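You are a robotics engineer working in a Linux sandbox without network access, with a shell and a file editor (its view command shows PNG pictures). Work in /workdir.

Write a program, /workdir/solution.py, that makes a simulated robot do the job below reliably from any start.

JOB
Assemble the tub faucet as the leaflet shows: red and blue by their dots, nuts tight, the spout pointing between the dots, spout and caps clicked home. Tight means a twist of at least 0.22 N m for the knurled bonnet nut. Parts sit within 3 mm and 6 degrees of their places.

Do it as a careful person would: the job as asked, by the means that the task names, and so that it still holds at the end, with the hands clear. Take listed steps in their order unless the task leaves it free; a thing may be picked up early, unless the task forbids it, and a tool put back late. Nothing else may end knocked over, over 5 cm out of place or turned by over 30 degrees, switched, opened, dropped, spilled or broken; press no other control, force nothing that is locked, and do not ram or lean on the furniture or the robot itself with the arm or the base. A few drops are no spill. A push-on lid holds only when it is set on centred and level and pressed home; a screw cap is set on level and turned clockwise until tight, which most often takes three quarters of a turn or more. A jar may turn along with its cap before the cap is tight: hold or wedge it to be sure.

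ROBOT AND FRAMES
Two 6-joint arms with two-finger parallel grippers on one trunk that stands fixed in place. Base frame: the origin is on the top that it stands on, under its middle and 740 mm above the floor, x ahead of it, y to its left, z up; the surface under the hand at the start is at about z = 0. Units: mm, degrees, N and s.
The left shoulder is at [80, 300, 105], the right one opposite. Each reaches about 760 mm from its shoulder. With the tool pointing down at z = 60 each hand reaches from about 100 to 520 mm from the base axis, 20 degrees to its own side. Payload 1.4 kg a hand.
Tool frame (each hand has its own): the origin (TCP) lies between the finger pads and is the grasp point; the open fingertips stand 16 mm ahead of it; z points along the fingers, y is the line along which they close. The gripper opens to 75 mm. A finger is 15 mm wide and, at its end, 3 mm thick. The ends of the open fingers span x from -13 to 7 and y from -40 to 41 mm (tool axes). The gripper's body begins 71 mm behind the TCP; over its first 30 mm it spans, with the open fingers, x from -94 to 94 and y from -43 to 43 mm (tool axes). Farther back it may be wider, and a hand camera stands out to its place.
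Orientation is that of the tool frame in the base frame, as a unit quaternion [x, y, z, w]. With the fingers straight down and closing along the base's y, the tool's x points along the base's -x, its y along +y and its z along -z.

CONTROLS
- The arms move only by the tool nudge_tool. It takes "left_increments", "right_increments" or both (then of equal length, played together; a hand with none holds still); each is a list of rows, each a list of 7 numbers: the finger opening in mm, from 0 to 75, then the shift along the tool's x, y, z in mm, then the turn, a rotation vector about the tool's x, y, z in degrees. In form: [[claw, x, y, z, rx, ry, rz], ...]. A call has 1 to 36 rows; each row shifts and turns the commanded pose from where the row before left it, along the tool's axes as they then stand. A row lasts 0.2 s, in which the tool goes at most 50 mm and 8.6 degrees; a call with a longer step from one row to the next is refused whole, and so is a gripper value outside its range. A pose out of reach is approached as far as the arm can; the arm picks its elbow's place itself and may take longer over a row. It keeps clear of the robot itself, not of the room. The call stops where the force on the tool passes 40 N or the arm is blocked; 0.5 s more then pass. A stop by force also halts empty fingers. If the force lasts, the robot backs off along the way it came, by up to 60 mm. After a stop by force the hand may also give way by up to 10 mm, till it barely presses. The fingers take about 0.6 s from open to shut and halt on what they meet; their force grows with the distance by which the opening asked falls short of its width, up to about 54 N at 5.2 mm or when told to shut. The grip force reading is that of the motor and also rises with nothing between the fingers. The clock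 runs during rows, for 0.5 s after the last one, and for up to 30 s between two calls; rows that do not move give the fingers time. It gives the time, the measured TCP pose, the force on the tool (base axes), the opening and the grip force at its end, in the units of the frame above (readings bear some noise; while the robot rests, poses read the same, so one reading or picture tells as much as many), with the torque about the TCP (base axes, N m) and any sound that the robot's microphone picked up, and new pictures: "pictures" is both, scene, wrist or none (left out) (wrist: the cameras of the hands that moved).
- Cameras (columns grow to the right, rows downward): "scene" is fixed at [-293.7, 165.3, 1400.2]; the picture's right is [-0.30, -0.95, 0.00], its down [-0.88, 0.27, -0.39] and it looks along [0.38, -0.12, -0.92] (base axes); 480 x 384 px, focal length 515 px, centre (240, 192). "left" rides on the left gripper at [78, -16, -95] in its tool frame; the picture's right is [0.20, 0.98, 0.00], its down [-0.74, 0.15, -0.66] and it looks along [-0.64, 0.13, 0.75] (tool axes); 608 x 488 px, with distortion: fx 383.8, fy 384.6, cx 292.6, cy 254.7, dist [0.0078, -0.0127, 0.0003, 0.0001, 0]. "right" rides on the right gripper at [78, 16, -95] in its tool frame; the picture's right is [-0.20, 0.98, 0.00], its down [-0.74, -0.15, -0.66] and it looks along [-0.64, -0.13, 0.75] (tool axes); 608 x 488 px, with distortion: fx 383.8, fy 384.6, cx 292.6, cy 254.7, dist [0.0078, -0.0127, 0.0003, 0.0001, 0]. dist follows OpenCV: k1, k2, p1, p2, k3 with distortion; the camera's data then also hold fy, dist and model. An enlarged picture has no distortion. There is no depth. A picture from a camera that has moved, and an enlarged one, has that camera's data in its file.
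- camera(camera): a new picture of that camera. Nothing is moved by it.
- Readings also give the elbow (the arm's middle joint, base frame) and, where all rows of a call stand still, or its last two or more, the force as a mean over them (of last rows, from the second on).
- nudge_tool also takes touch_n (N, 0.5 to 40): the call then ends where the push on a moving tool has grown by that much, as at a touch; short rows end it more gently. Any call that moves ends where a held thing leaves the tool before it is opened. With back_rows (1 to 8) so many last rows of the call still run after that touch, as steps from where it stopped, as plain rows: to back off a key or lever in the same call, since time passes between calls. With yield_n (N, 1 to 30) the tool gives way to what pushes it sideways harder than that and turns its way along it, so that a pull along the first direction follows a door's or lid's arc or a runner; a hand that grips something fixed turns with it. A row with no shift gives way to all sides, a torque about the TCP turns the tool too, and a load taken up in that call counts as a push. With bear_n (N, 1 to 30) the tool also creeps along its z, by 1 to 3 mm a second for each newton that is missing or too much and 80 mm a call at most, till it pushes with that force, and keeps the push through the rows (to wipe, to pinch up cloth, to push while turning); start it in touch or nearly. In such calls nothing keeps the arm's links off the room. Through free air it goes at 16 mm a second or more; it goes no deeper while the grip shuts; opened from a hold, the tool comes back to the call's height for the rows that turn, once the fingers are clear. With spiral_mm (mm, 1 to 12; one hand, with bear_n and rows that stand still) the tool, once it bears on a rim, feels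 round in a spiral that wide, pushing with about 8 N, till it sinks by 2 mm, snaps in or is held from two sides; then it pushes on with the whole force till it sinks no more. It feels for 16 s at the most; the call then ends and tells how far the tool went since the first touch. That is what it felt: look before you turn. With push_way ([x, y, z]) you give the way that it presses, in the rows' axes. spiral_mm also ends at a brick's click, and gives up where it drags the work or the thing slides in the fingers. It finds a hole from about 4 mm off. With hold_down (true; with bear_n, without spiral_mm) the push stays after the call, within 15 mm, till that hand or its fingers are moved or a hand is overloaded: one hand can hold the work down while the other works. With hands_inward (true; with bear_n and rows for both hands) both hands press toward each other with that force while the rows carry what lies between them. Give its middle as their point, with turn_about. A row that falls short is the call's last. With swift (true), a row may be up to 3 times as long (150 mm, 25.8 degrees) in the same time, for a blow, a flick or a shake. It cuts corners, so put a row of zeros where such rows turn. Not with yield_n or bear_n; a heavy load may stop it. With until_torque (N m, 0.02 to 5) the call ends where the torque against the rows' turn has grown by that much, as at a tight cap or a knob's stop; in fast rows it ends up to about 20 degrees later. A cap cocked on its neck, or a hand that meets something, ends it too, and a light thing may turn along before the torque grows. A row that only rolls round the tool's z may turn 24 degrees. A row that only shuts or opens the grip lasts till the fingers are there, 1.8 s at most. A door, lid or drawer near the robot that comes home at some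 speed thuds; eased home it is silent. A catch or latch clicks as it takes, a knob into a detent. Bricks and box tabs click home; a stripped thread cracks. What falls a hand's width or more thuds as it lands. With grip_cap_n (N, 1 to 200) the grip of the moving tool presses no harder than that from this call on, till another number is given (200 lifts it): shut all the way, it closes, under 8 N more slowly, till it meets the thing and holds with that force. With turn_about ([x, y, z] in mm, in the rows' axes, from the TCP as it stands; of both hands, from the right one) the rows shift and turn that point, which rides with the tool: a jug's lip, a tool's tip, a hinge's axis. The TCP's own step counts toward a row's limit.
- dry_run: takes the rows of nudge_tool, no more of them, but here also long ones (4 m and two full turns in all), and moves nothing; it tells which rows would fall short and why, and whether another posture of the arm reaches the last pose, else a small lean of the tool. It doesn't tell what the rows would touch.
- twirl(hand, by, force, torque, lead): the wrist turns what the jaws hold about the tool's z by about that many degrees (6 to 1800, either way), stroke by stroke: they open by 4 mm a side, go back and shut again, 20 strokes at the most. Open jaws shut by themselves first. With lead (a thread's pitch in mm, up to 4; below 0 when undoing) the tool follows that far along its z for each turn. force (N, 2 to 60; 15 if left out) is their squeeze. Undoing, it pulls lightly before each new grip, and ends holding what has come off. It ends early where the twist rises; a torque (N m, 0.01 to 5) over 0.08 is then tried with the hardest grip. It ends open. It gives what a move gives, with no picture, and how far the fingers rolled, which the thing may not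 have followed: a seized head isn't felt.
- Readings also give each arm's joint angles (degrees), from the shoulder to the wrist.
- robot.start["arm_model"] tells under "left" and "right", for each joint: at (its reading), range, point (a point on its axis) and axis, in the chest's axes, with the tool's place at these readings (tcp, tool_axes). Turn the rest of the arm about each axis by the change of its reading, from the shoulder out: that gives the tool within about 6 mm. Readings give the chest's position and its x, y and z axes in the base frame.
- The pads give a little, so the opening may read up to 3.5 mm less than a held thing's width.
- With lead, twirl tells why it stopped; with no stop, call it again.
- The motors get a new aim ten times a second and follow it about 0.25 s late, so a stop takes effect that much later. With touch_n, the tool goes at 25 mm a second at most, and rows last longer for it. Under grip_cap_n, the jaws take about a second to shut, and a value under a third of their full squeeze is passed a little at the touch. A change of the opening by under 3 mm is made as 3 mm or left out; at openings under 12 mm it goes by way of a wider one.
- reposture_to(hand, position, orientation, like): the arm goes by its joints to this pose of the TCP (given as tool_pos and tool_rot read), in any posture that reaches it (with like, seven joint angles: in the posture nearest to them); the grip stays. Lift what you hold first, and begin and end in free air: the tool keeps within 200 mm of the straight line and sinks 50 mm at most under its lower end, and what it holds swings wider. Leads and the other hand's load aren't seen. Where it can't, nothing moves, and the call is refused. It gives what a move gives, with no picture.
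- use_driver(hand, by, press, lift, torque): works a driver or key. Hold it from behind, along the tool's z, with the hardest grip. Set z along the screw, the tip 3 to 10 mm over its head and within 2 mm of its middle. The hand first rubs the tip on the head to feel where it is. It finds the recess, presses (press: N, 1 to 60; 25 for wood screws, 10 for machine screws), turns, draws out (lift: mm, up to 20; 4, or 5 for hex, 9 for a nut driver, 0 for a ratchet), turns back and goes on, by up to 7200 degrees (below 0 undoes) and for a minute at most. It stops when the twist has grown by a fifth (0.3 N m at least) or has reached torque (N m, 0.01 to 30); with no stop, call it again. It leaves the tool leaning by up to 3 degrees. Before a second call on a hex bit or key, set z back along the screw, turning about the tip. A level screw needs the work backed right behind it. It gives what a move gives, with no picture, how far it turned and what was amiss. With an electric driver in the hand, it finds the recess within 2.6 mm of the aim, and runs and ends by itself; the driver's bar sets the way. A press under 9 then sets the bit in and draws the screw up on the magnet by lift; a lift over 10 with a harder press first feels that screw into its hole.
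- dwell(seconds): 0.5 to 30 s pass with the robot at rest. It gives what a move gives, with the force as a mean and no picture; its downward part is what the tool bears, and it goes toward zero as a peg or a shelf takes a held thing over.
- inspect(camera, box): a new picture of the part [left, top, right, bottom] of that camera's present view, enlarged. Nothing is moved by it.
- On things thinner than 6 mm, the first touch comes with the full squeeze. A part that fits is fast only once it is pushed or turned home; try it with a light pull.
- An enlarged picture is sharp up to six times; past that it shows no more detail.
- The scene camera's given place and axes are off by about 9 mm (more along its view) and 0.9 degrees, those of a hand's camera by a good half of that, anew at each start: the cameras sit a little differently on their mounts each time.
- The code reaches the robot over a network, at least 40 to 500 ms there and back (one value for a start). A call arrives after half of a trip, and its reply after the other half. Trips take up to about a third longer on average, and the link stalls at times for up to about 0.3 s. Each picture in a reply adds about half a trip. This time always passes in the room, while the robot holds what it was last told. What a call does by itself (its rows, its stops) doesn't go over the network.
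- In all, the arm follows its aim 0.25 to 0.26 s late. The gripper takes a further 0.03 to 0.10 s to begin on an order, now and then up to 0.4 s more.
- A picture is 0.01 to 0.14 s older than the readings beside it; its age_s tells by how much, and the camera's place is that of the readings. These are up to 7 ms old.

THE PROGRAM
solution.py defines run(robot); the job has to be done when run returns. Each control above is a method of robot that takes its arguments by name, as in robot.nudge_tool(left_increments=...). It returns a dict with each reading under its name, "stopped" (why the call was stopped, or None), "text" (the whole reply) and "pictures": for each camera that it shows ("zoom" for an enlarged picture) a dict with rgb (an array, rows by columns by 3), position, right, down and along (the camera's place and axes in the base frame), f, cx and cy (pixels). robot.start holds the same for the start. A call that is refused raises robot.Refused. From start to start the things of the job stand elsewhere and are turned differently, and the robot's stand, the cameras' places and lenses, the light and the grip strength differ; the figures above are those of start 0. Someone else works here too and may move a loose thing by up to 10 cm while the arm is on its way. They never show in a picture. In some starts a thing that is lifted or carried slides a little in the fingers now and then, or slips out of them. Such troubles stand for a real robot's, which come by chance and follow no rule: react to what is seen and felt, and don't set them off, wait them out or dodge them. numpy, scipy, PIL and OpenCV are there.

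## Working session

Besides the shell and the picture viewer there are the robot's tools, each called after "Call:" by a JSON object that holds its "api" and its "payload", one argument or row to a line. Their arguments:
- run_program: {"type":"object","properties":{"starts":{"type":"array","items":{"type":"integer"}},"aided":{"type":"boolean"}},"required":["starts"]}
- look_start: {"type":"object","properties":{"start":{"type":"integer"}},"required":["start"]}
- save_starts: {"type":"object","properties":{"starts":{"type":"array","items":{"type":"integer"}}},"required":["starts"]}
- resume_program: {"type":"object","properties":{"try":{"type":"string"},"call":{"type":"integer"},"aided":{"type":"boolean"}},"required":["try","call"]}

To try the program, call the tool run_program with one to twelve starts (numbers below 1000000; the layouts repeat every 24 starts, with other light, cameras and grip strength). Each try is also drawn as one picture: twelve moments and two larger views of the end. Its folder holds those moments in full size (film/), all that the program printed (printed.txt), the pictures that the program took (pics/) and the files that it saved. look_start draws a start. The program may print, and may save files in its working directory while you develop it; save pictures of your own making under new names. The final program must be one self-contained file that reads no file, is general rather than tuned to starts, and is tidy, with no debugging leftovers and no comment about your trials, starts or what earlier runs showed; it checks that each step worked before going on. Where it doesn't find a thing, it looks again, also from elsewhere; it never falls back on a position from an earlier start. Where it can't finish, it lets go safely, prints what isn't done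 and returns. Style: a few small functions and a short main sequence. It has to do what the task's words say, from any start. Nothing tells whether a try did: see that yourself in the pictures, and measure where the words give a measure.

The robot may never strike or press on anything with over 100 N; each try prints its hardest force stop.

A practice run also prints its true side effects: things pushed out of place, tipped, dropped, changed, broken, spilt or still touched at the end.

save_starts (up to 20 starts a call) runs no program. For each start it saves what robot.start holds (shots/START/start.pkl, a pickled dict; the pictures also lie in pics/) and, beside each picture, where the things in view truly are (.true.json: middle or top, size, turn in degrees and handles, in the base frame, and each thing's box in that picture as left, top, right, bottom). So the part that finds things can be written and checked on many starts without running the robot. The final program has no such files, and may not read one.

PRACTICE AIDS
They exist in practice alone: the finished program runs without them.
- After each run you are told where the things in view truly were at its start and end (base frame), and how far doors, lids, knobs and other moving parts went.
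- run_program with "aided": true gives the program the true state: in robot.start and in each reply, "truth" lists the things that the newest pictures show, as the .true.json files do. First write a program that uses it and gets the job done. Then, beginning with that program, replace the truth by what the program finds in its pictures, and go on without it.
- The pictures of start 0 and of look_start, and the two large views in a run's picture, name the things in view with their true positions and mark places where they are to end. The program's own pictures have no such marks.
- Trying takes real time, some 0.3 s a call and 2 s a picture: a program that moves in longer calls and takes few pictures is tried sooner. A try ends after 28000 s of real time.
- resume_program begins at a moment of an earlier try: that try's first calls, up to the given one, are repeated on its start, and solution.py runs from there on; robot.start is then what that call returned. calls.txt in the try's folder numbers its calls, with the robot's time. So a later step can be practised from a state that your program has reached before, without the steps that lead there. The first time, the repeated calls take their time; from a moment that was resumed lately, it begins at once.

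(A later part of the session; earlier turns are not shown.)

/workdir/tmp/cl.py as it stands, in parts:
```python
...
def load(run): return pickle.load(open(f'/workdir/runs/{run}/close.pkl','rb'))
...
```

```bash
cd /workdir && ls runs runs/013_start7 runs/013_start7/pics | head -120; cat tmp/mont.py; cat tmp/base_dev.py; cat runs/013_start11/log.txt | cut -c1-200 | tail -60
```

```text
runs:
002_start1
004_start0
005_start0
006_start0
007_start0
007_start22
007_start3
008_start0
008_start1
008_start11
008_start13
008_start17
008_start20
008_start22
008_start23
008_start3
008_start5
008_start6
008_start8
009_start0
009_start22
010_start0
010_start22
011_start11
011_start3
011_start7
012_start0
012_start15
012_start17
013_start11
013_start3
013_start7

runs/013_start7:
blue.pkl
calls.txt
film
film.png
found.pkl
log.txt
nutred.pkl
pics
printed.txt
red.pkl
solution.py

runs/013_start7/pics:
000_left.json
000_left.png
000_right.json
000_right.png
000_scene.json
000_scene.png
004_left.json
004_left.png
004_right.json
004_right.png
006_left.json
006_left.png
006_right.json
006_right.png
007_left.json
007_left.png
007_right.json
007_right.png
009_left.json
009_left.png
009_right.json
009_right.png
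010_left.json
010_left.png
010_right.json
010_right.png
011_left.json
011_left.png
011_right.json
011_right.png
013_left.json
013_left.png
013_right.json
013_right.png
015_left.json
015_left.png
015_right.json
015_right.png
016_left.json
016_left.png
016_right.json
016_right.png
018_left.json
018_left.png
018_right.json
018_right.png
019_left.json
019_left.png
019_right.json
019_right.png
023_left.json
023_left.png
026_left.json
026_left.png
029_left.json
029_left.png
032_left.json
032_left.png
035_left.json
035_left.png
041_right.json
041_right.png
044_right.json
044_right.png
046_right.json
046_right.png
049_right.json
049_right.png
051_right.json
051_right.png
055_left.json
055_left.png
import cv2,numpy as np,sys,glob
def mont(ims,cols,out,sc=1.0):
    ims=[cv2.resize(i,None,fx=sc,fy=sc,interpolation=cv2.INTER_AREA if sc<1 else cv2.INTER_CUBIC) for i in ims]
    H=max(i.shape[0] for i in ims);W=max(i.shape[1] for i in ims)
    ims=[cv2.copyMakeBorder(i,0,H-i.shape[0],0,W-i.shape[1],0) for i in ims]
    while len(ims)%cols: ims.append(np.zeros_like(ims[0]))
    cv2.imwrite(out,np.vstack([np.hstack(ims[i:i+cols]) for i in range(0,len(ims),cols)]))
if __name__=='__main__':
    ims=[]
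    for f in sys.argv[3:]:
        im=cv2.imread(f);cv2.putText(im,f.split('/')[-1][:-4],(4,18),0,0.6,(0,255,255),2);ims.append(im)
    mont(ims,int(sys.argv[1]),'/workdir/tmp/a.png',float(sys.argv[2]))
import os,glob,sys
os.environ['OMP_NUM_THREADS']='1';os.environ['OPENBLAS_NUM_THREADS']='1'
import pickle,time,json
for _f in sorted(glob.glob('/workdir/src/*.py')): exec(compile(open(_f).read(),_f,'exec'))
np.set_printoptions(precision=2,suppress=True,linewidth=170)
sys.path.insert(0,'/workdir/tmp')
from mont import mont
class Fake:
    def __init__(s,start): s.start=start
def load_survey(run):
    start,out=pickle.load(open(f'/workdir/runs/{run}/survey.pkl','rb'))
    rb=Fake(start);arms=[Arm(rb,h) for h in BASE];views=[];truth={}
    for t in start.get('truth',[]): truth[(t['name'],tuple(t['centre']))]=t
    for aims,r in out:
        for t in r.get('truth',[]): truth[(t['name'],tuple(t['centre']))]=t
        for a in arms:
            a.aim=aims[a.hand];a.note(r);views.append(a.view(r['pictures'][a.hand]))
    return arms,views,list(truth.values())
def load_dense(run,arms):
    _,V=pickle.load(open(f'/workdir/runs/{run}/views.pkl','rb'));views=[]
    for h,aim,r in V:
        a=[x for x in arms if x.hand==h][0];a.aim=aim;a.note(r);views.append(a.view(r['pictures'][h]))
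    return views
RUNS=(0,1,3,5,6,8,11,13,17,20,22,23)
KIND={'valve cartridge':'cartridge','valve cover':'cover','crystal knob':'knob','spout flange':'flange','knurled bonnet nut':'nut','index cap':'cap','diverter button':'button','arched spout':'spout','spout holder':'holder','faucet deck plate':'plate'}
def true_pose(t):
    T=shift(np.array(t['centre'])*[1,1,0])@spin(2,t['yaw'])
    return T@shift(SEAT) if t['name']=='arched spout' else T
def calibrated(s,fresh=False):
    arms,views,truth=load_survey(f'008_start{s}');c=Calibration(arms);f=f'/workdir/tmp/cal{s}.pkl'
    if fresh or not os.path.exists(f):
        spots=c.begin(views);pickle.dump((c.guess,c.matches,c.marks,spots),open(f,'wb'))
    else:
        c.views=views;c.guess,c.matches,c.marks,spots=pickle.load(open(f,'rb'));c.cameras(c.guess)
        for v in views: v.place()
    return c,spots,truth
def draw(v,shape,pose,im=None,sc=1):
    im=cv2.resize(v.rgb[...,::-1],None,fx=sc,fy=sc,interpolation=cv2.INTER_CUBIC) if im is None else im
    for p in outline(shape,pose,v)[1]: cv2.circle(im,tuple(((p+.5)*sc-.5).round().astype(int)),1 if sc>1 else 0,(0,255,255),-1)
    return im
def load_close(s,arms):
    import re
    L=[l for l in open(f'/workdir/runs/010_start{s}/log.txt') if not l.startswith(' ')]
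    F=sorted(glob.glob(f'/workdir/runs/010_start{s}/pics/*_zoom.png'));views=[]
    for l,f in zip(L,F):
        h='left' if ' left ' in l else 'right';a=[x for x in arms if x.hand==h][0]
        aim,d,_=[np.array(x.split(),float) for x in re.findall(r'\[(.*?)\]',l)]
        n=int(f.split('/')[-1][:3])-1;f=f'/workdir/runs/010_start{s}/pics/{n:03d}_{h}'
        p=json.load(open(f+'.json'));p['rgb']=cv2.imread(f+'.png')[...,::-1];a.aim=aim;a.width=75.;views.append(a.view(p));views[-1].name=l.split(h)[0].strip()
    return views
def rigid(A,B):
    a,b=A.mean(0),B.mean(0);H=(A-a).T@(B-b);T=spin(2,np.degrees(np.arctan2(H[0,1]-H[1,0],H[0,0]+H[1,1])));T[:2,3]=(b-apply(T,a))[:2];return T
def align(views,truth):
    P=[t for t in truth if KIND.get(t['name']) in('cap','nut','cover','flange','button','cartridge','knob') and not t['tilt']]
    T=np.eye(4)
    for r in(16,0,0):
        out=[]
        for t in P:
            S=SHAPES[KIND[t['name']]];p0=T@true_pose(t);vs=sorted([v for v in views if v.shows(v.project(p0[:3,3]))],key=lambda v:norm(v.eye-p0[:3,3]))[:7]
            if r and KIND[t['name']] not in('cap','nut','cartridge'): continue
            b=max(((rating(a),p) for x in np.arange(-r,r+1,16) for y in np.arange(-r,r+1,16) for p,a in[fit(S,shift([x,y,0])@p0,vs,[10,10,6,0,0,0],(12,9,6,4,2,1.5,1))]),key=lambda t:t[0])
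            out.append((t,b[1],b[0],len(vs)))
        A=np.array([true_pose(o[0])[:3,3] for o in out]);B=np.array([o[1][:3,3] for o in out]);k=np.array([o[2]>.25 for o in out])
        for lim in(12,6,4):
            T=rigid(A[k],B[k]);e=B-apply(T,A);k2=k&(norm(e[:,:2],axis=1)<lim);k=k2 if k2.sum()>2 else k
    return T,out,e
_view=Arm.view
def _v(self,picture):
    v=_view(self,picture);v.q=backward(self.hand,picture_pose(picture)@inv(self.given_mount));v.sign=self.aim-v.q;return v
Arm.view=_v
def all_truth(s):
    T={}
    for f in glob.glob(f'/workdir/shots/{s}/pics/*.true.json'):
        for t in json.load(open(f))['things']: T[(t['name'],tuple(t['centre']))]=t
    if s in RUNS:
        st,out=pickle.load(open(f'/workdir/runs/008_start{s}/survey.pkl','rb'))
        for _,r in out:
            for t in r.get('truth',[]): T[(t['name'],tuple(t['centre']))]=t
    return list(T.values())
  [362] creep [375.6 -34.3 127.6] miss [-0.3 -0.3  0.5] lead [ 0.5  1.5  0.6 -1.4  0.9  1. ] F [0.7, 0.6, 0.9] 0.04 w 49.3
  [363] creep [375.7 -33.4 122.4] miss [-0.3  0.6 -0.7] lead [ 0.4  1.5  0.5 -1.3  0.8  1. ] F [-0.2, -0.4, 1.4] 0.05 w 49.3
  [364] seat [373.1 -36.9  47.7] miss [-2.9 -2.8  2.3] lead [ 0.1 -0.   2.  -3.1 -0.1 -1. ] F [0.3, 0.6, 6.1] -0.1 w 49.3
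  [365] press8 [373.3 -37.7  46.9] miss [-2.7 -3.6  1.5] lead [-0.   2.4  2.   0.  -0.   0.5] F [-0.8, 0.9, 8.0] -0.03 w 49.3
    truth ([376.0, -35.0, 67.0], [46.0, 88.0], 1, 73.0)
  truth after ([376.0, -35.0, 67.0], [46.0, 87.0], 0, 73.0) [377.  -34.   45.4]
SAVED coverred 370 t 723.1 cpu 23
blue cover
  [380] over right lean 23 [192.8  97.7 149. ]  lead [ 0.6  1.2 -1.3  0.9  0.9  1.3] F [-0.9, -3.8, -2.6] 0.07 w 50.0
  inhand 0.54 [193.3  98.2 148.2] ([195.0, 97.0, 170.0], [149.0, 191.0], 1, -132.0)
  target 0.14 [-1.2  1.5 -0.1]
  [388] trim6 [188.3 101.  140. ] miss [-0.8 -0.8  0. ] lead [ 0.4 -1.8  0.6 -1.7 -0.4 -0.7] F [0.7, 3.6, 1.3] -0.01 w 50.0
  [389] creep [188.9 102.  136.2] miss [-0.3  0.2  0.2] lead [ 0.4  1.5  0.4 -1.5  1.1  1. ] F [0.3, -0.2, 0.1] 0.02 w 50.0
  [390] creep [189.5 102.  131.3] miss [ 0.3  0.2 -0.7] lead [ 0.4  1.4  0.3 -1.5  0.9 -1. ] F [-0.5, 0.0, -0.7] -0.01 w 50.0
  [391] seat [189.3  98.2  45.2] miss [ 0.1 -3.6 -0.3] lead [ 0.2  1.6  0.9 -2.   0.3  0.4] F [0.5, -0.8, 6.6] 0.05 w 50.0
  [392] press8 [188.1  98.5  44.8] miss [-1.1 -3.3 -0.7] lead [-0.3  2.1  2.2  1.1 -0.8 -0.3] F [-0.2, 2.1, 8.4] -0.08 w 50.0
    truth ([190.0, 99.0, 67.0], [46.0, 87.0], 0, -132.0)
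  truth after ([190.0, 99.0, 67.0], [46.0, 87.0], 0, -132.0) [190.3 100.3  45.4]
SAVED coverblue 397 t 723.1 cpu 24
red knob
  [411] over right lean 15 [377.4 -35.4 143.1]  lead [ 0.1  1.  -0.1  0.2 -0.7 -0.3] F [-3.5, -2.5, -3.2] -0.01 w 42.8
  inhand 0.39 [377.4 -35.2 144.6] ([379.0, -34.0, 161.0], [142.0, 179.0], 2, 144.0)
  target 0.31 [ 0.4  0.4 -0.2]
  [418] trim5 [377.5 -34.  132.2] miss [ 0.  -0.5  1.2] lead [ 0.5  2.3  1.4 -2.   0.3  1.4] F [0.2, -1.7, 6.8] 0.05 w 42.8
  [419] creep [377.7 -34.  132.1] miss [ 0.3 -0.4  5. ] lead [ 0.5  3.   1.4 -2.   0.2  1.1] F [1.1, -1.3, 8.7] 0.06 w 42.8
  [420] creep [377.4 -33.4 131.4] miss [-0.1  0.1  8.4] lead [ 0.5  4.2  1.5 -2.  -1.1 -1. ] F [-2.0, -1.3, 10.0] -0.08 w 42.8
  [421] seat [380.  -31.9 132.6] miss [ 2.5  1.7 46.2] lead [ 0.2  2.7  3.5 -2.7  0.3 -0.5] F [-0.8, -0.8, 13.6] -0.03 w 42.8
  truth after ([385.0, -33.0, 145.0], [117.0, 173.0], 21, 143.0) [377.  -34.   86.4]
SAVED knobred 425 t 723.1 cpu 26
blue knob
  [435] over right lean 20 [193.4 100.6 151. ]  lead [ 0.3  0.6 -0.2 -0.6  0.3  0.9] F [-1.0, -1.9, -2.5] 0.02 w 43.9
  inhand 0.39 [192.8 101.  151.2] ([195.0, 99.0, 169.0], [151.0, 187.0], 0, -24.0)
  target 0.0 [0. 0. 0.]
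  [443] trim6 [191.2  99.7 138.4] miss [ 0.9 -0.6 -1.7] lead [ 0.4 -2.3  0.8 -1.4  0.6  1.2] F [0.3, 1.2, -0.6] 0.01 w 43.9
  [444] creep [191.  100.4 133.5] miss [ 0.7  0.1 -2.5] lead [ 0.4  0.9  0.9 -1.6 -1.1  1. ] F [-0.2, -0.6, -0.2] 0.03 w 43.9
  [445] creep [190.9 100.4 133.5] miss [0.6 0.1 1.5] lead [ 0.4  0.9  1.  -1.6 -1.1  1. ] F [0.4, -0.1, 0.2] 0.01 w 43.9
  [446] seat [186.4 108.9 124.5] miss [-4.   8.6 38. ] lead [ 0.4  3.   2.3 -1.1  3.9  1.1] F [3.3, -2.9, 13.9] 0.05 w 43.9
  [447] press8 [187.8 108.7 124.6] miss [-2.5  8.3 38.2] lead [-0.1  1.7  2.7  1.2  4.4 -0.5] F [1.7, 1.1, 10.5] -0.04 w 43.9
    truth ([188.0, 106.0, 144.0], [123.0, 165.0], 6, -24.0)
  [449] press16 [186.7 106.9 121.9] miss [-3.7  6.6 35.5] lead [0.  3.9 4.3 2.8 8.8 0.2] F [0.9, -0.1, 14.5] 0.01 w 43.9
    truth ([188.0, 105.0, 142.0], [121.0, 164.0], 6, -24.0)
  [451] press24 [185.8 104.4 117.4] miss [-4.5  4.  31. ] lead [-0.   6.1  5.6  4.9 13.5 -0.6] F [1.4, -0.4, 22.3] 0.01 w 43.9
    truth ([188.0, 105.0, 141.0], [120.0, 162.0], 6, -24.0)
  truth after ([188.0, 104.0, 141.0], [120.0, 163.0], 6, -24.0) [190.3 100.3  86.4]
SAVED knobblue 456 t 723.1 cpu 28
red cap
Traceback (most recent call last):
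  File "solution.py", line 1182, in run
    for col,at in VALVES.items(): k=b.thing('knob',col);insert(b.thing('cap',col),P(at,121),C[col].pose[2,3]+81,(k.shape,k.pose));save(b,'cap'+col)
                                                        ~~~~~~^^^^^^^^^^^^^^^^^^^^^^^^^^^^^^^^^^^^^^^^^^^^^^^^^^^^^^^^^^^^^^^^^^^
  File "solution.py", line 1143, in insert
    rise=entry-goal[2,3]+14;log(th.name);a=fetch(b,th,goal,rise);seat=carry_over(b,a,goal,rise);state(a,f'over {a.hand} lean {np.degrees(np.arccos(-a.tcp()[2,2])):.0f}')
                                           ~~~~~^^^^^^^^^^^^^^^^
  File "solution.py", line 1085, in fetch
    arm, way, spot, _ = plan(bench.arms, thing, goal, rise, bench.blocks(thing))
                        ~~~~^^^^^^^^^^^^^^^^^^^^^^^^^^^^^^^^^^^^^^^^^^^^^^^^^^^^
  File "solution.py", line 888, in plan
    raise Trouble(f"neither arm can bring the {thing.name} to its place")
<run_path>.Trouble: neither arm can bring the red cap to its place
```

View /workdir/start0/pics/000_scene.png

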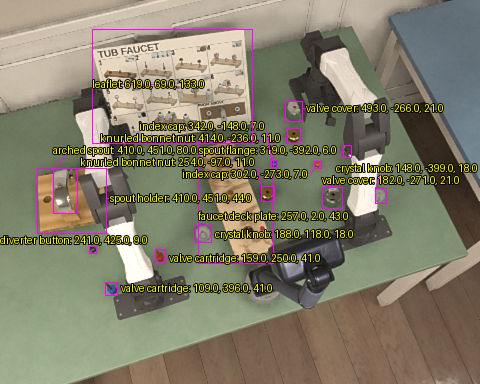

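```bash
cd /workdir && ls runs/013_start11/pics/*.png | tail -42 | xargs -n1 basename | tr '\n' ' '; tail -30 runs/013_start11/calls.txt | cut -c1-150; cat runs/013_start11/log.txt | cut -c1-200 | head -120
```

```text
246_right.png 248_right.png 261_right.png 272_right.png 274_right.png 287_right.png 291_right.png 304_left.png 306_left.png 314_left.png 316_left.png 324_left.png 326_left.png 336_left.png 339_left.png 348_left.png 350_left.png 363_left.png 365_left.png 377_left.png 379_left.png 393_right.png 401_right.png 404_right.png 413_right.png 417_right.png 419_right.png 426_right.png 428_right.png 441_right.png 445_right.png 448_right.png 459_right.png 461_right.png 474_right.png 476_right.png 484_right.png 486_right.png 498_right.png 500_right.png 502_right.png 506_right.png 427 888.9 s camera
428 892.1 s nudge_tool
429 893.6 s nudge_tool
430 895.1 s nudge_tool
431 896.6 s nudge_tool
432 898.1 s nudge_tool
433 900.8 s nudge_tool
434 901.0 s camera
435 906.2 s nudge_tool
436 906.4 s camera
437 908.2 s nudge_tool
438 909.7 s nudge_tool
439 911.2 s nudge_tool
440 912.7 s nudge_tool
441 914.2 s nudge_tool
442 915.7 s nudge_tool
443 917.2 s nudge_tool
444 918.7 s nudge_tool
445 920.2 s nudge_tool
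446 923.9 s nudge_tool
447 926.0 s nudge_tool
448 926.2 s camera
449 928.4 s nudge_tool
450 928.5 s camera
451 930.8 s nudge_tool
452 930.9 s camera
453 932.5 s nudge_tool
454 934.4 s nudge_tool
455 936.7 s nudge_tool
456 936.9 s camera
cal change [-0.3  0.2 -0.   0.2  0.1  1.2  1.7 -0.3 -0.1 -0.1 -0.1  0.2  0.3  0.1  0.1 -0.1  0.   0.1 -0.1  0.  -0.1  0.  -0.7 -1.2 -0.3  0.1  0.1  0.  -0.2 -0.3  0.2 -0.1  0.   0. ]
plate [-0.5 -0.6 -0.6  0.   0.   0.3] 0.3030348761309843
SAVED found 38 t 78.2 cpu 12
red cartridge
  [47] over left lean 23 [371.8 -31.9  74.5]  lead [ 0.1  1.8 -0.2 -1.3 -0.2 -0.3] F [-0.5, 0.4, 0.6] -0.03 w 6.8
  inhand 0.61 [372.  -31.8  74.7] ([372.0, -33.0, 114.0], [73.0, 155.0], 1, -131.0)
  target 0.51 [-0.8 -0.4  0. ]
  [55] trim6 [374.8 -33.8  68.3] miss [-1.4  0.6 -0.7] lead [ 0.3 -1.6 -0.3  1.   0.6  1.1] F [2.3, -1.8, 0.0] 0.02 w 6.8
  [56] creep [376.4 -33.6  67.4] miss [0.2 0.8 2.4] lead [ 0.3  1.6 -0.1 -1.4  0.7  0.9] F [-1.5, 0.2, 0.4] 0.02 w 6.8
  [57] creep [376.6 -33.9  65. ] miss [0.3 0.5 4. ] lead [ 0.3  2.1 -0.1 -1.5  0.7 -1.1] F [-1.1, 1.2, 4.3] -0.04 w 6.8
  [58] seat [377.2 -32.4  59.1] miss [1.  2.  9.7] lead [-0.3 -0.4  0.4 -1.1 -1.1 -1.2] F [2.5, -2.4, 3.1] -0.05 w 6.8
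  [59] press8 [376.4 -32.7  51.1] miss [0.2 1.7 1.6] lead [ 0.4  2.3  1.4  2.7 -0.1  0.5] F [-0.5, 0.2, 6.9] 0.0 w 6.8
    truth ([375.0, -34.0, 91.0], [50.0, 131.0], 1, -131.0)
  [61] press16 [376.8 -31.1  50.3] miss [0.5 3.3 0.9] lead [-0.3  4.9  3.6  4.3 -0.8 -0.2] F [0.8, 0.7, 15.6] -0.01 w 6.8
    truth ([375.0, -33.0, 91.0], [50.0, 132.0], 2, -131.0)
  [63] press24 [375.1 -28.   47.1] miss [-1.1  6.4 -2.3] lead [ 0.3  7.4  5.   7.1 -1.1  0.7] F [0.5, -0.9, 24.7] 0.03 w 6.8
    truth ([375.0, -33.0, 91.0], [50.0, 132.0], 2, -131.0)
  truth after ([375.0, -33.0, 91.0], [50.0, 132.0], 2, -131.0) [377.  -34.   49.4]
SAVED red 68 t 167.4 cpu 13
blue cartridge
  [78] over left lean 24 [189.4 102.3  78.4]  lead [-0.4 -0.9  0.6 -1.4 -0.4 -0.7] F [1.7, -1.4, 1.1] -0.04 w 6.8
  inhand 0.3 [189.9 101.9  77.9] ([188.0, 100.0, 107.0], [66.0, 148.0], 0, -35.0)
  target 0.31 [ 1.1 -0.1  0.7]
  [86] trim6 [190.8 100.9  68.1] miss [-0.7  0.7 -0.9] lead [-0.1 -0.6  0.5 -2.2 -1.2 -1.3] F [0.5, 0.1, 1.2] -0.06 w 6.8
  [87] creep [190.  100.2  68.2] miss [-1.5 -0.   3.2] lead [ 0.1  1.5  0.5 -2.5 -0.9 -1. ] F [-2.7, 3.2, 4.6] -0.11 w 6.8
  [88] creep [191.1 100.8  62.4] miss [-0.4  0.6  1.4] lead [ 0.   1.7  0.6 -2.8 -0.9  1.4] F [-3.1, 1.5, 6.3] 0.06 w 6.8
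  [89] seat [189.5 100.8  61.3] miss [-2.   0.6 11.9] lead [-0.   0.8  2.2 -3.2  0.8  0.8] F [-1.2, 1.5, 11.3] 0.03 w 6.8
  [90] press8 [192.2 102.1  61.4] miss [ 0.7  1.9 12. ] lead [-0.2  1.2  2.8  1.8 -0.5 -0.5] F [-0.2, 0.9, 10.2] 0.01 w 6.8
    truth ([188.0, 101.0, 91.0], [50.0, 132.0], 2, -35.0)
  [92] press16 [192.3 103.6  59.2] miss [0.8 3.4 9.8] lead [ 0.3  2.7  4.   4.8 -0.   0.6] F [0.2, -0.3, 18.7] 0.0 w 6.8
    truth ([188.0, 101.0, 91.0], [50.0, 132.0], 3, -35.0)
  [94] press24 [192.1 108.7  56. ] miss [0.6 8.5 6.6] lead [-0.3  4.   5.6  7.4 -0.4 -0.3] F [0.2, -0.4, 25.3] -0.04 w 6.8
    truth ([188.0, 102.0, 91.0], [50.0, 132.0], 3, -35.0)
  truth after ([188.0, 102.0, 91.0], [50.0, 132.0], 3, -35.0) [190.3 100.3  49.4]
SAVED blue 99 t 224.6 cpu 15
red nut
  [110] over right lean 15 [377.  -36.4 138.2]  lead [ 0.3  1.4 -1.9  0.   0.3 -0.3] F [-3.8, -2.7, -1.1] -0.04 w 38.8
  inhand 0.57 [376.5 -36.4 137.8] ([376.0, -37.0, 150.0], [139.0, 162.0], 1, 155.0)
  target 0.27 [0.1 1.8 1.1]
  [116] trim4 [377.6 -32.1 131.2] miss [0.4 0.1 0.1] lead [ 0.4 -1.8 -0.  -0.8  0.7 -1. ] F [2.1, 1.5, 0.0] -0.04 w 38.8
  [117] creep [378.1 -31.7 124.5] miss [ 1.   0.5 -2.5] lead [ 0.4  0.9  0.1 -0.8  0.8 -0.9] F [-1.6, -1.7, -0.6] -0.01 w 38.8
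  [118] creep [375.8 -33.8 119.9] miss [-1.4 -1.6 -3.1] lead [ 0.4  0.9  0.  -0.6  0.7 -0.9] F [1.3, 0.6, 0.6] -0.02 w 38.8
  [119] seat [376.2 -33.7  61.6] miss [-1.  -1.5  0.1] lead [ 0.1 -0.5  0.8 -1.4 -0.4 -0.7] F [0.7, 2.1, 4.4] -0.03 w 38.8
  [120] press5 [375.8 -33.7  61. ] miss [-1.4 -1.5 -0.5] lead [-0.1  1.6  1.8 -0.5  0.2  0.5] F [0.4, 0.5, 9.2] 0.06 w 38.8
    truth ([376.0, -34.0, 73.0], [62.0, 84.0], 0, 156.0)
  truth after ([376.0, -34.0, 73.0], [62.0, 84.0], 0, 156.0) [377.  -34.   61.4]
SAVED nutred 125 t 231.2 cpu 16
  feasible left [0 0 0 0 0 0 1 0 0 0 0 0 0 0 0 0 0 1 0 0 0 0 0 0 0 0 0 0 0 0]
  feasible right [1 1 0 0 0 0 1 1 1 1 1 1 1 1 0 0 0 0 0 0 0 0 0 1 1 1 1 1 1 1]
  [130] shut [380.  -33.5  82.7]  lead [ 0.1 -1.9  0.3 -0.9  0.3 -0.8] F [3.3, 3.7, 1.2] -0.06 w 39.1
  [131] turn 48.0 [379.3 -37.1  82.7] miss [ 0.5 -3.8  0.7] lead [-0.2 -1.9  0.7 -1.1 -0.5  1.7] F [3.4, 1.3, 0.9] 0.1 w 39.1
    truth ([376.0, -34.0, 73.0], [62.0, 84.0], 0, 109.0) ([282.0, 33.0, 43.0], [0.0, 86.0], 0, 144.0)
  [133] turn 96.0 [375.9 -38.3  82.6] miss [-1.4 -4.1  0.7] lead [ 0.6 -1.7  0.7 -1.5 -0.6  1.9] F [1.8, 1.0, 1.5] 0.07 w 39.1
    truth ([376.0, -34.0, 73.0], [62.0, 84.0], 0, 61.0) ([282.0, 33.0, 43.0], [0.0, 86.0], 0, 144.0)
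  [143] shut [379.2 -33.7  82.6]  lead [ 0.4 -2.   0.4  0.6 -0.9  0.8] F [3.7, 2.1, -0.1] -0.01 w 38.8
  [144] turn 144.0 [378.8 -36.3  82.4] miss [ 0.  -3.   0.4] lead [-0.3 -2.4  1.4 -1.7 -0.5  2.1] F [3.0, -0.2, 1.0] 0.07 w 38.8
    truth ([376.0, -34.0, 73.0], [62.0, 84.0], 0, 15.0) ([282.0, 33.0, 43.0], [0.0, 86.0], 0, 144.0)
  [146] turn 192.0 [376.1 -37.8  82.4] miss [-1.2 -3.7  0.4] lead [ 0.5 -1.8  0.8 -1.5 -0.7  1.8] F [1.3, -0.9, 1.7] 0.09 w 38.4
    truth ([376.0, -34.0, 73.0], [62.0, 84.0], 0, -34.0) ([282.0, 33.0, 43.0], [0.0, 86.0], 0, 144.0)
  [157] shut [379.9 -33.2  83.8]  lead [ 0.3 -2.  -0.2  0.6 -1.1 -0.6] F [3.5, 0.6, -0.2] -0.05 w 38.1
  [158] turn 240.0 [379.3 -37.2  83.7] miss [ 0.5 -3.8  1.7] lead [-0.2 -1.4  0.1 -0.5 -0.5  1.8] F [2.1, 0.1, 0.8] 0.08 w 38.1
    truth ([376.0, -34.0, 72.0], [61.0, 84.0], 0, -80.0) ([282.0, 33.0, 43.0], [0.0, 86.0], 0, 144.0)
  [160] turn 288.0 [376.  -38.6  83.5] miss [-1.4 -4.4  1.6] lead [ 0.5 -1.6  0.8 -1.7 -0.9  1.6] F [2.0, 1.7, 1.9] 0.08 w 38.1
    truth ([376.0, -34.0, 72.0], [61.0, 83.0], 0, -129.0) ([282.0, 33.0, 43.0], [0.0, 86.0], 0, 144.0)
  [166] shut [379.6 -33.4  83.7]  lead [ 0.2 -2.  -1.   1.  -1.1 -0.8] F [1.7, -0.4, 0.3] -0.01 w 38.4
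  [167] turn 336.0 [379.3 -37.1  83.8] miss [ 0.5 -3.7  1.9] lead [-0.3 -1.7  0.6 -1.  -0.8  1.7] F [1.9, -0.1, 1.8] 0.1 w 38.4
    truth ([376.0, -34.0, 72.0], [61.0, 83.0], 0, -175.0) ([282.0, 33.0, 43.0], [0.0, 86.0], 0, 144.0)
  [169] turn 384.0 [375.9 -38.5  84. ] miss [-1.4 -4.3  2. ] lead [ 0.4 -1.8  1.2 -2.1 -1.   1.7] F [2.7, 1.9, 1.6] 0.09 w 38.4
    truth ([376.0, -34.0, 72.0], [61.0, 83.0], 0, 138.0) ([282.0, 33.0, 43.0], [0.0, 86.0], 0, 144.0)
  [180] shut [380.2 -33.6  81.6]  lead [ 0.3 -1.9  0.1  0.7 -1.2 -0.5] F [2.2, 0.5, -0.8] 0.0 w 38.8
  [181] turn 432.0 [379.9 -37.5  81.2] miss [ 1.1 -4.1 -0.8] lead [-0.2 -2.4  1.1 -1.4 -0.7  1.9] F [2.4, 1.9, 0.4] 0.11 w 38.8
    truth ([376.0, -34.0, 72.0], [61.0, 83.0], 0, 93.0) ([282.0, 33.0, 43.0], [0.0, 86.0], 0, 144.0)
  [183] turn 480.0 [376.  -38.7  81.1] miss [-1.4 -4.5 -0.8] lead [ 0.4 -1.6  0.4 -1.2 -1.1  1.5] F [1.2, 0.3, 0.9] 0.09 w 38.4
    truth ([376.0, -34.0, 72.0], [61.0, 83.0], 0, 46.0) ([282.0, 33.0, 43.0], [0.0, 86.0], 0, 144.0)
  [194] shut [379.1 -33.2  80.9]  lead [ 0.2  1.3 -0.3  1.1 -1.2  0.5] F [-1.2, -2.7, -0.1] 0.06 w 39.1
  [195] turn 528.0 [379.5 -37.   81.3] miss [ 0.8 -3.6 -0.6] lead [-0.3 -2.1  0.7 -1.  -0.6  2. ] F [1.9, -0.4, 1.8] 0.1 w 39.1
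    truth ([376.0, -34.0, 71.0], [60.0, 82.0], 0, 1.0) ([282.0, 33.0, 43.0], [0.0, 86.0], 0, 144.0)
  [197] turn 576.0 [375.9 -38.8  81.3] miss [-1.5 -4.6 -0.7] lead [ 0.4 -1.4  0.  -0.9 -1.   1.5] F [2.7, 0.5, 0.8] 0.09 w 38.8
    truth ([376.0, -34.0, 71.0], [60.0, 82.0], 0, -47.0) ([282.0, 33.0, 43.0], [0.0, 86.0], 0, 144.0)
  [208] shut [379.5 -33.2  81.7]  lead [ 0.3  1.  -0.6  1.1 -1.  -0.7] F [-0.3, -1.5, -0.2] -0.05 w 39.4
  [209] turn 624.0 [379.3 -37.   82. ] miss [ 0.5 -3.6  0. ] lead [-0.3 -2.2  1.  -1.3 -0.6  2. ] F [1.6, -0.3, 0.9] 0.09 w 39.1
    truth ([376.0, -34.0, 71.0], [60.0, 82.0], 0, -92.0) ([282.0, 33.0, 43.0], [0.0, 86.0], 0, 144.0)
  [211] turn 672.0 [375.9 -38.3  81.8] miss [-1.5 -4.1 -0.1] lead [ 0.4 -1.8  0.8 -1.6 -1.   1.7] F [1.9, 0.9, 1.1] 0.09 w 39.1
    truth ([376.0, -34.0, 71.0], [60.0, 82.0], 0, -140.0) ([282.0, 33.0, 43.0], [0.0, 86.0], 0, 144.0)
   ! 221 nudge_tool ['right hand out of reach, approached as far as the arm can: row 4 (row 4: joint 4 at its end (1 is at the shoulder); short by 4.0 mm and 0.0 degrees)']
SAVED tightred 221 t 231.2 cpu 18
blue nut
  [235] over right lean 16 [193.  102.7 150.2]  lead [ 0.5  0.8 -0.2 -1.4  0.9  1.1] F [-0.1, -3.7, -1.6] 0.04 w 0.0
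  inhand 0.07 [193.2 103.3 150.8] ([376.0, -34.0, 71.0], [60.0, 82.0], 0, -140.0)
  target 0.12 [-0.5  0.5 -0.1]
  [243] trim6 [189.9 100.9 141.3] miss [0.1 0.1 1.3] lead [ 0.4  1.4 -1.  -1.3 -0.5 -0.8] F [-1.8, -3.8, -2.1] -0.02 w 0.0
  [244] creep [190.3 102.2 138.6] miss [0.5 1.3 2.6] lead [ 0.4  1.7 -1.  -1.1 -0.5 -0.6] F [-0.1, -3.0, -1.3] -0.04 w 0.0
  [245] creep [190.1 100.5 129.1] miss [ 0.3 -0.3 -3. ] lead [ 0.4  1.4  0.6 -1.1 -0.5 -0.7] F [-0.4, -0.5, 0.7] -0.02 w 0.0
  [246] seat [202.3  98.4  72.8] miss [12.5 -2.4 11.4] lead [ 0.4 -0.3  0.9 -1.  -2.1  1.2] F [2.8, 0.8, 2.0] 0.03 w 0.0
  [247] press5 [202.7  93.7  67.7] miss [12.9 -7.2  6.3] lead [-0.2  1.5  1.2 -0.3 -0.1 -0.4] F [1.7, -0.1, 1.7] -0.04 w 0.0
    truth ([376.0, -34.0, 71.0], [60.0, 82.0], 0, -140.0)
  truth after ([376.0, -34.0, 71.0], [60.0, 82.0], 0, -140.0) [190.3 100.3  61.4]
SAVED nutblue 252 t 231.2 cpu 19
  feasible left [1 1 1 1 1 1 1 0 0 0 0 0 0 0 0 1 1 1 1 1 1 1 1 1 1 1 1 1 1 1]
  feasible right [1 1 0 0 0 0 0 0 0 0 0 1 1 1 1 1 0 0 0 0 0 0 0 0 0 0 1 1 1 1]
  [262] shut [192.6 100.1  89.3]  lead [ 0.2  1.  -0.  -0.1 -0.8  0.7] F [0.4, -0.6, 0.8] -0.02 w 21.1
  [263] turn 90.0 [191.3  97.6  89.2] miss [ 1.5 -1.3  0.5] lead [-0.6 -0.8  0.5 -0.2  0.4  1.7] F [0.6, -1.8, 2.6] 0.14 w 21.1
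    truth ([376.0, -34.0, 71.0], [60.0, 82.0], 0, -140.0) ([282.0, 33.0, 43.0], [0.0, 86.0], 0, 144.0)
  [265] turn 180.0 [188.9 100.   89.3] miss [ 1.1 -0.8  0.5] lead [ 0.4 -0.6  0.5  1.8  0.1  1.9] F [0.3, -1.3, 1.3] 0.13 w 21.1
    truth ([376.0, -34.0, 71.0], [60.0, 82.0], 0, -140.0) ([282.0, 33.0, 43.0], [0.0, 86.0], 0, 144.0)
  [271] shut [191.8  99.3  88.1]  lead [ 0.4 -0.8  0.2 -0.1 -0.3 -0.6] F [0.9, -2.4, 0.9] -0.02 w 21.1
  [272] turn 270.0 [190.4  98.9  88.4] miss [ 0.6  0.  -0.3] lead [-0.7 -0.8  0.3 -0.3  0.1  1.4] F [2.0, -1.6, 0.8] 0.09 w 21.1
    truth ([376.0, -34.0, 71.0], [60.0, 82.0], 0, -140.0) ([282.0, 33.0, 43.0], [0.0, 86.0], 0, 144.0)
  [274] turn 360.0 [190.2 101.   88.6] miss [ 2.4  0.1 -0.1] lead [ 0.2 -0.6  0.3  1.9  0.2  1.5] F [1.6, -1.8, 2.2] 0.1 w 21.1
    truth ([376.0, -34.0, 71.0], [60.0, 82.0], 0, -140.0) ([282.0, 33.0, 43.0], [0.0, 86.0], 0, 144.0)
  [280] shut [192.2 100.8  89.3]  lead [-0.2 -0.9  0.4 -0.2  0.5 -1.1] F [3.0, -1.4, 0.0] 0.01 w 20.7
  [281] turn 450.0 [190.2  98.5  89. ] miss [ 0.4 -0.3  0.3] lead [-0.5 -0.9  0.5 -0.4  0.4  1.8] F [0.7, -1.7, 2.3] 0.09 w 20.7
    truth ([376.0, -34.0, 71.0], [60.0, 82.0], 0, -140.0) ([282.0, 33.0, 43.0], [0.0, 86.0], 0, 144.0)
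  [283] turn 540.0 [189.7 101.   89.1] miss [1.9 0.1 0.4] lead [ 0.4 -0.5  0.4  1.9  0.3  2. ] F [1.4, -2.0, -0.2] 0.08 w 20.7
    truth ([376.0, -34.0, 71.0], [60.0, 82.0], 0, -140.0) ([282.0, 33.0, 43.0], [0.0, 86.0], 0, 144.0)
  [292] shut [191.4 100.8  90.4]  lead [ 0.  -0.7  0.2 -0.3  0.5  0.7] F [1.9, -2.1, 1.4] 0.0 w 20.7
  [293] turn 630.0 [190.5  99.3  90.5] miss [0.7 0.5 1.8] lead [-0.6 -0.6  0.6 -0.7  0.4  1.6] F [0.2, -2.2, 1.8] 0.08 w 20.7
    truth ([376.0, -34.0, 71.0], [60.0, 82.0], 0, -140.0) ([282.0, 33.0, 43.0], [0.0, 86.0], 0, 144.0)
  [295] turn 720.0 [190.6 100.9  90.6] miss [2.8 0.1 1.9] lead [ 0.3 -0.4  0.6  1.8  0.6  2. ] F [0.6, -1.5, 2.0] 0.12 w 20.7
    truth ([376.0, -34.0, 71.0], [60.0, 82.0], 0, -140.0) ([282.0, 33.0, 43.0], [0.0, 86.0], 0, 144.0)
```

```bash
cd /workdir && P=runs/013_start11/pics && python3 tmp/mont.py 3 0.9 $P/461_right.png $P/484_right.png $P/486_right.png $P/404_right.png $P/428_right.png $P/459_right.png
```

```text
(no output)
```

View /workdir/tmp/a.png

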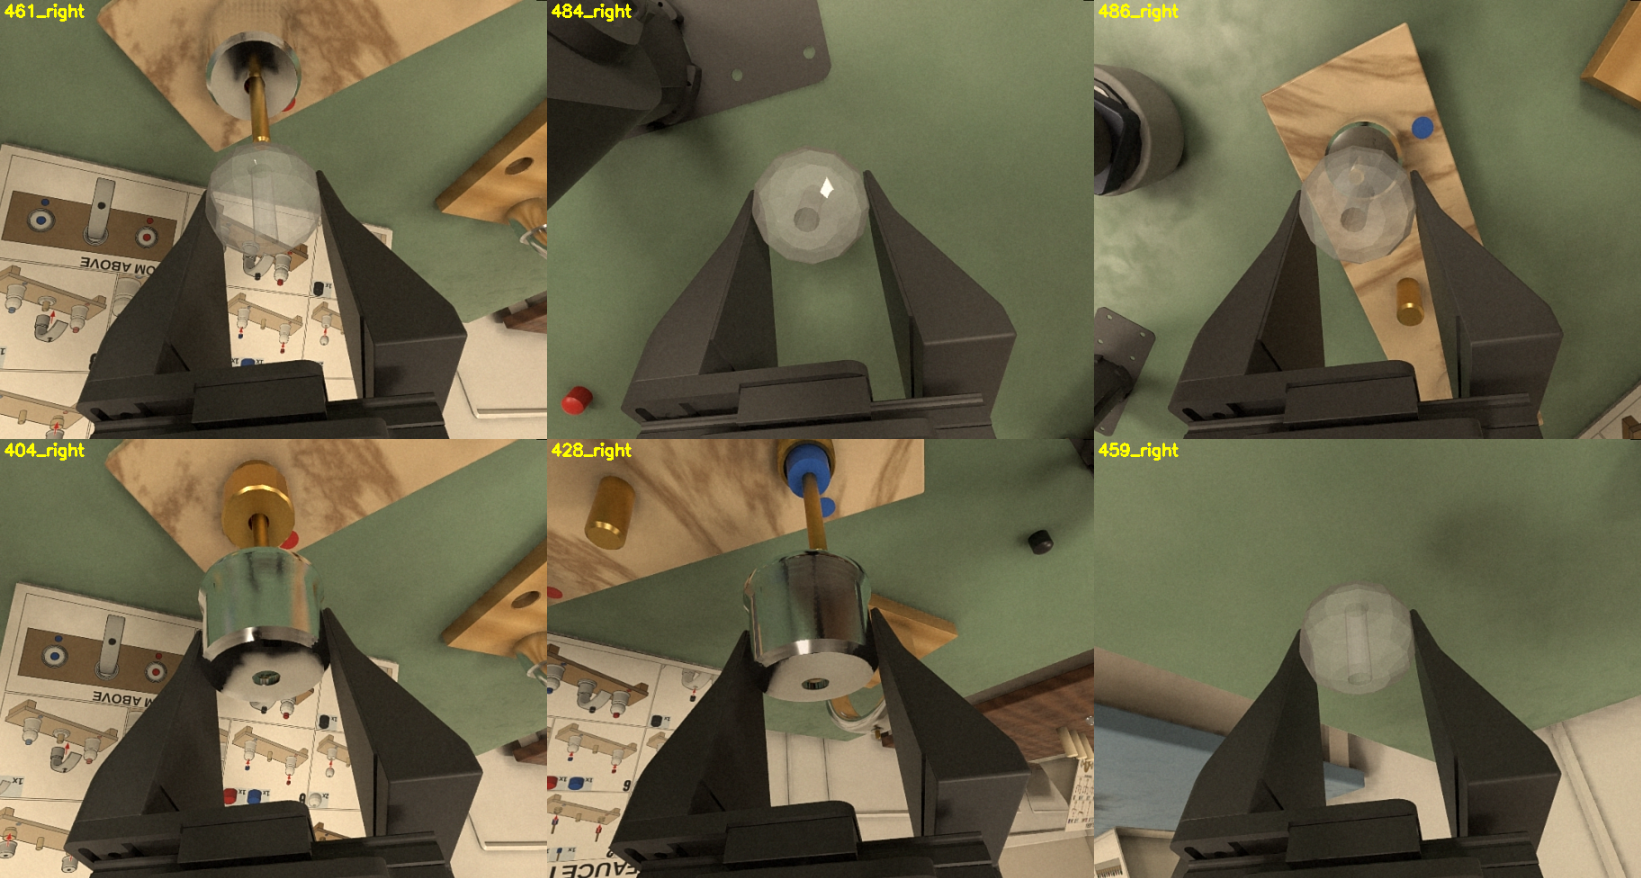

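```bash
cd /workdir && python3 -c "
import pickle
s=pickle.load(open('shots/0/start.pkl','rb'))
for h in ('left','right'): print([j['range'] for j in s['arm_model'][h]['joints']] if 'joints' in s['arm_model'][h] else s['arm_model'][h])
print([k for k in s])
"; grep -n -A3 -B8 "left the tool" runs/013_start7/log.txt | cut -c1-220 | head -40; grep -h "^   !" runs/0*/log.txt | cut -c1-200 | sed 's/[0-9.]\+/N/g' | sort | uniq -c | sort -rn | head -20; grep -l spiral runs/*/solution.py
```

```text
{'at': [0.7, 24.94, 0.0, 75.39, 79.33, 88.68, 1.1], 'range': [[-148.0, 173.0], [-88.0, 118.0], [0.0, 0.0], [2.0, 175.0], [-88.0, 88.0], [2.0, 178.0], [-118.0, 118.0]], 'point': [[60.0, 300.0, -40.9], [80.0, 299.7, 0.0], [80.0, 299.7, 0.0], [191.3, 298.4, 239.4], [443.1, 295.3, 254.5], [483.0, 294.8, 180.8], [443.7, 294.5, 145.2]], 'axis': [[0.0, 0.0, -1.0], [0.0123, 0.9999, 0.0], [0.0, 0.0, 0.0], [0.0123, 0.9999, 0.0], [0.0123, 0.9999, 0.0], [0.9999, -0.0123, 0.0059], [-0.0057, 0.0232, 0.9997]], 'slides': [False, False, False, False, False, False, False], 'tcp': [400.5, 291.1, 14.0], 'tool_axes': [[-1.0, -0.007, -0.0055], [-0.0068, 0.9997, -0.0232], [0.0057, -0.0232, -0.9997]]}
{'at': [0.66, 25.06, 0.0, 73.85, 81.09, 89.07, 0.98], 'range': [[-148.0, 173.0], [-88.0, 118.0], [0.0, 0.0], [2.0, 175.0], [-88.0, 88.0], [2.0, 178.0], [-118.0, 118.0]], 'point': [[60.0, -300.0, -40.9], [80.0, -299.7, 0.0], [80.0, -299.7, 0.0], [191.8, -298.5, 239.2], [443.1, -295.6, 260.5], [482.6, -295.1, 186.5], [443.1, -295.0, 151.3]], 'axis': [[0.0, 0.0, 1.0], [-0.0115, 0.9999, 0.0], [0.0, 0.0, 0.0], [-0.0115, 0.9999, 0.0], [-0.0115, 0.9999, 0.0], [-0.9999, -0.0115, 0.0], [-0.0001, 0.0163, -0.9999]], 'slides': [False, False, False, False, False, False, False], 'tcp': [399.1, -292.6, 20.3], 'tool_axes':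 [[-1.0, 0.0056, 0.0002], [0.0056, 0.9999, 0.0163], [-0.0001, 0.0163, -0.9999]]}
['stopped', 'text', 'time', 'left_tool_pos', 'left_tool_rot', 'left_wrist_force', 'left_wrist_torque', 'left_width', 'left_finger_force', 'left_joint angles', 'left_elbow', 'right_tool_pos', 'right_tool_rot', 'right_wrist_force', 'right_wrist_torque', 'right_width', 'right_finger_force', 'right_joint angles', 'right_elbow', 'chest position', 'chest axes', 'pictures', 'arm_model']
73-  [189] turn 900.0 [300.8 322.6  80.7] miss [ 0.  -1.1 -1.8] lead [ 0.5 -1.1  0.5  1.6 -0.8  1.9] F [-0.3, -1.2, 2.1] 0.06 w 38.1
74-    truth ([302.0, 325.0, 70.0], [59.0, 81.0], 0, -104.0) ([305.0, 210.0, 43.0], [0.0, 86.0], 0, -89.0)
75-  [200] shut [302.4 326.6  83.3]  lead [ 0.2 -1.5  0.5  2.3  0.9 -0.8] F [1.6, 1.1, -0.7] 0.04 w 38.1
76-  [201] turn 990.0 [303.9 323.7  82.5] miss [ 0.4 -0.8 -0.1] lead [-0.5 -1.4  0.9 -0.8  0.6  2. ] F [-0.6, -0.6, 3.8] 0.07 w 38.1
77-    truth ([302.0, 325.0, 69.0], [58.0, 80.0], 0, 167.0) ([305.0, 210.0, 43.0], [0.0, 86.0], 0, -89.0)
78-  [203] turn 1080.0 [301.2 323.7  82.1] miss [ 0.5 -0.1 -0.5] lead [ 0.3 -0.8  0.5  1.6 -0.7  1.8] F [0.3, -1.0, 3.8] 0.11 w 38.1
79-    truth ([302.0, 325.0, 69.0], [58.0, 80.0], 0, 76.0) ([305.0, 210.0, 43.0], [0.0, 86.0], 0, -89.0)
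80-  [214] shut [304.4 328.5  82.3]  lead [ 0.2 -1.4  0.3 -0.3 -0.4  0.7] F [1.0, -0.3, 0.8] 0.04 w 38.1
81:   ! 215 nudge_tool ['stopped in row 13 (left hand): the held thing left the tool; the commanded pose is now the measured one']
82-Traceback (most recent call last):
83-  File "solution.py", line 1179, in run
84-    for col,at in VALVES.items(): insert(b.thing('nut',col),P(at,62),C[col].pose[2,3]+81,(C[col].shape,C[col].pose),(5,));save(b,'nut'+col);screw(b.thing('nut',col));save(b,'tight'+col)
--
86-  File "solution.py", line 1167, in screw
87-    follow(a,a.joints_for(np.array([turn(x) for x in np.arange(d+6,d+span/2+1,6)])));total+=span/2;state(a,f'turn {total}',turn(d+span/2))
88-    ~~~~~~^^^^^^^^^^^^^^^^^^^^^^^^^^^^^^^^^^^^^^^^^^^^^^^^^^^^^^^^^^^^^^^^^^^^^^^^^^
89-  File "solution.py", line 912, in follow
90-    play({arm: arm.through(aims) + [aims[-1]]})
91-    ~~~~^^^^^^^^^^^^^^^^^^^^^^^^^^^^^^^^^^^^^^^
92-  File "solution.py", line 230, in play
93-    raise Trouble("a move was stopped: " + str(reply["stopped"]))
94:<run_path>.Trouble: a move was stopped: stopped in row 13 (left hand): the held thing left the tool; the commanded pose is now the measured one
95-
      2    ! N nudge_tool ['stopped in row N (left hand): the held thing left the tool; the commanded pose is now the measured one']
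      1    ! N nudge_tool ['right hand out of reach, approached as far as the arm can: row N (row N: joint N at its end (N is at the shoulder); short by N mm and N degrees)']
```

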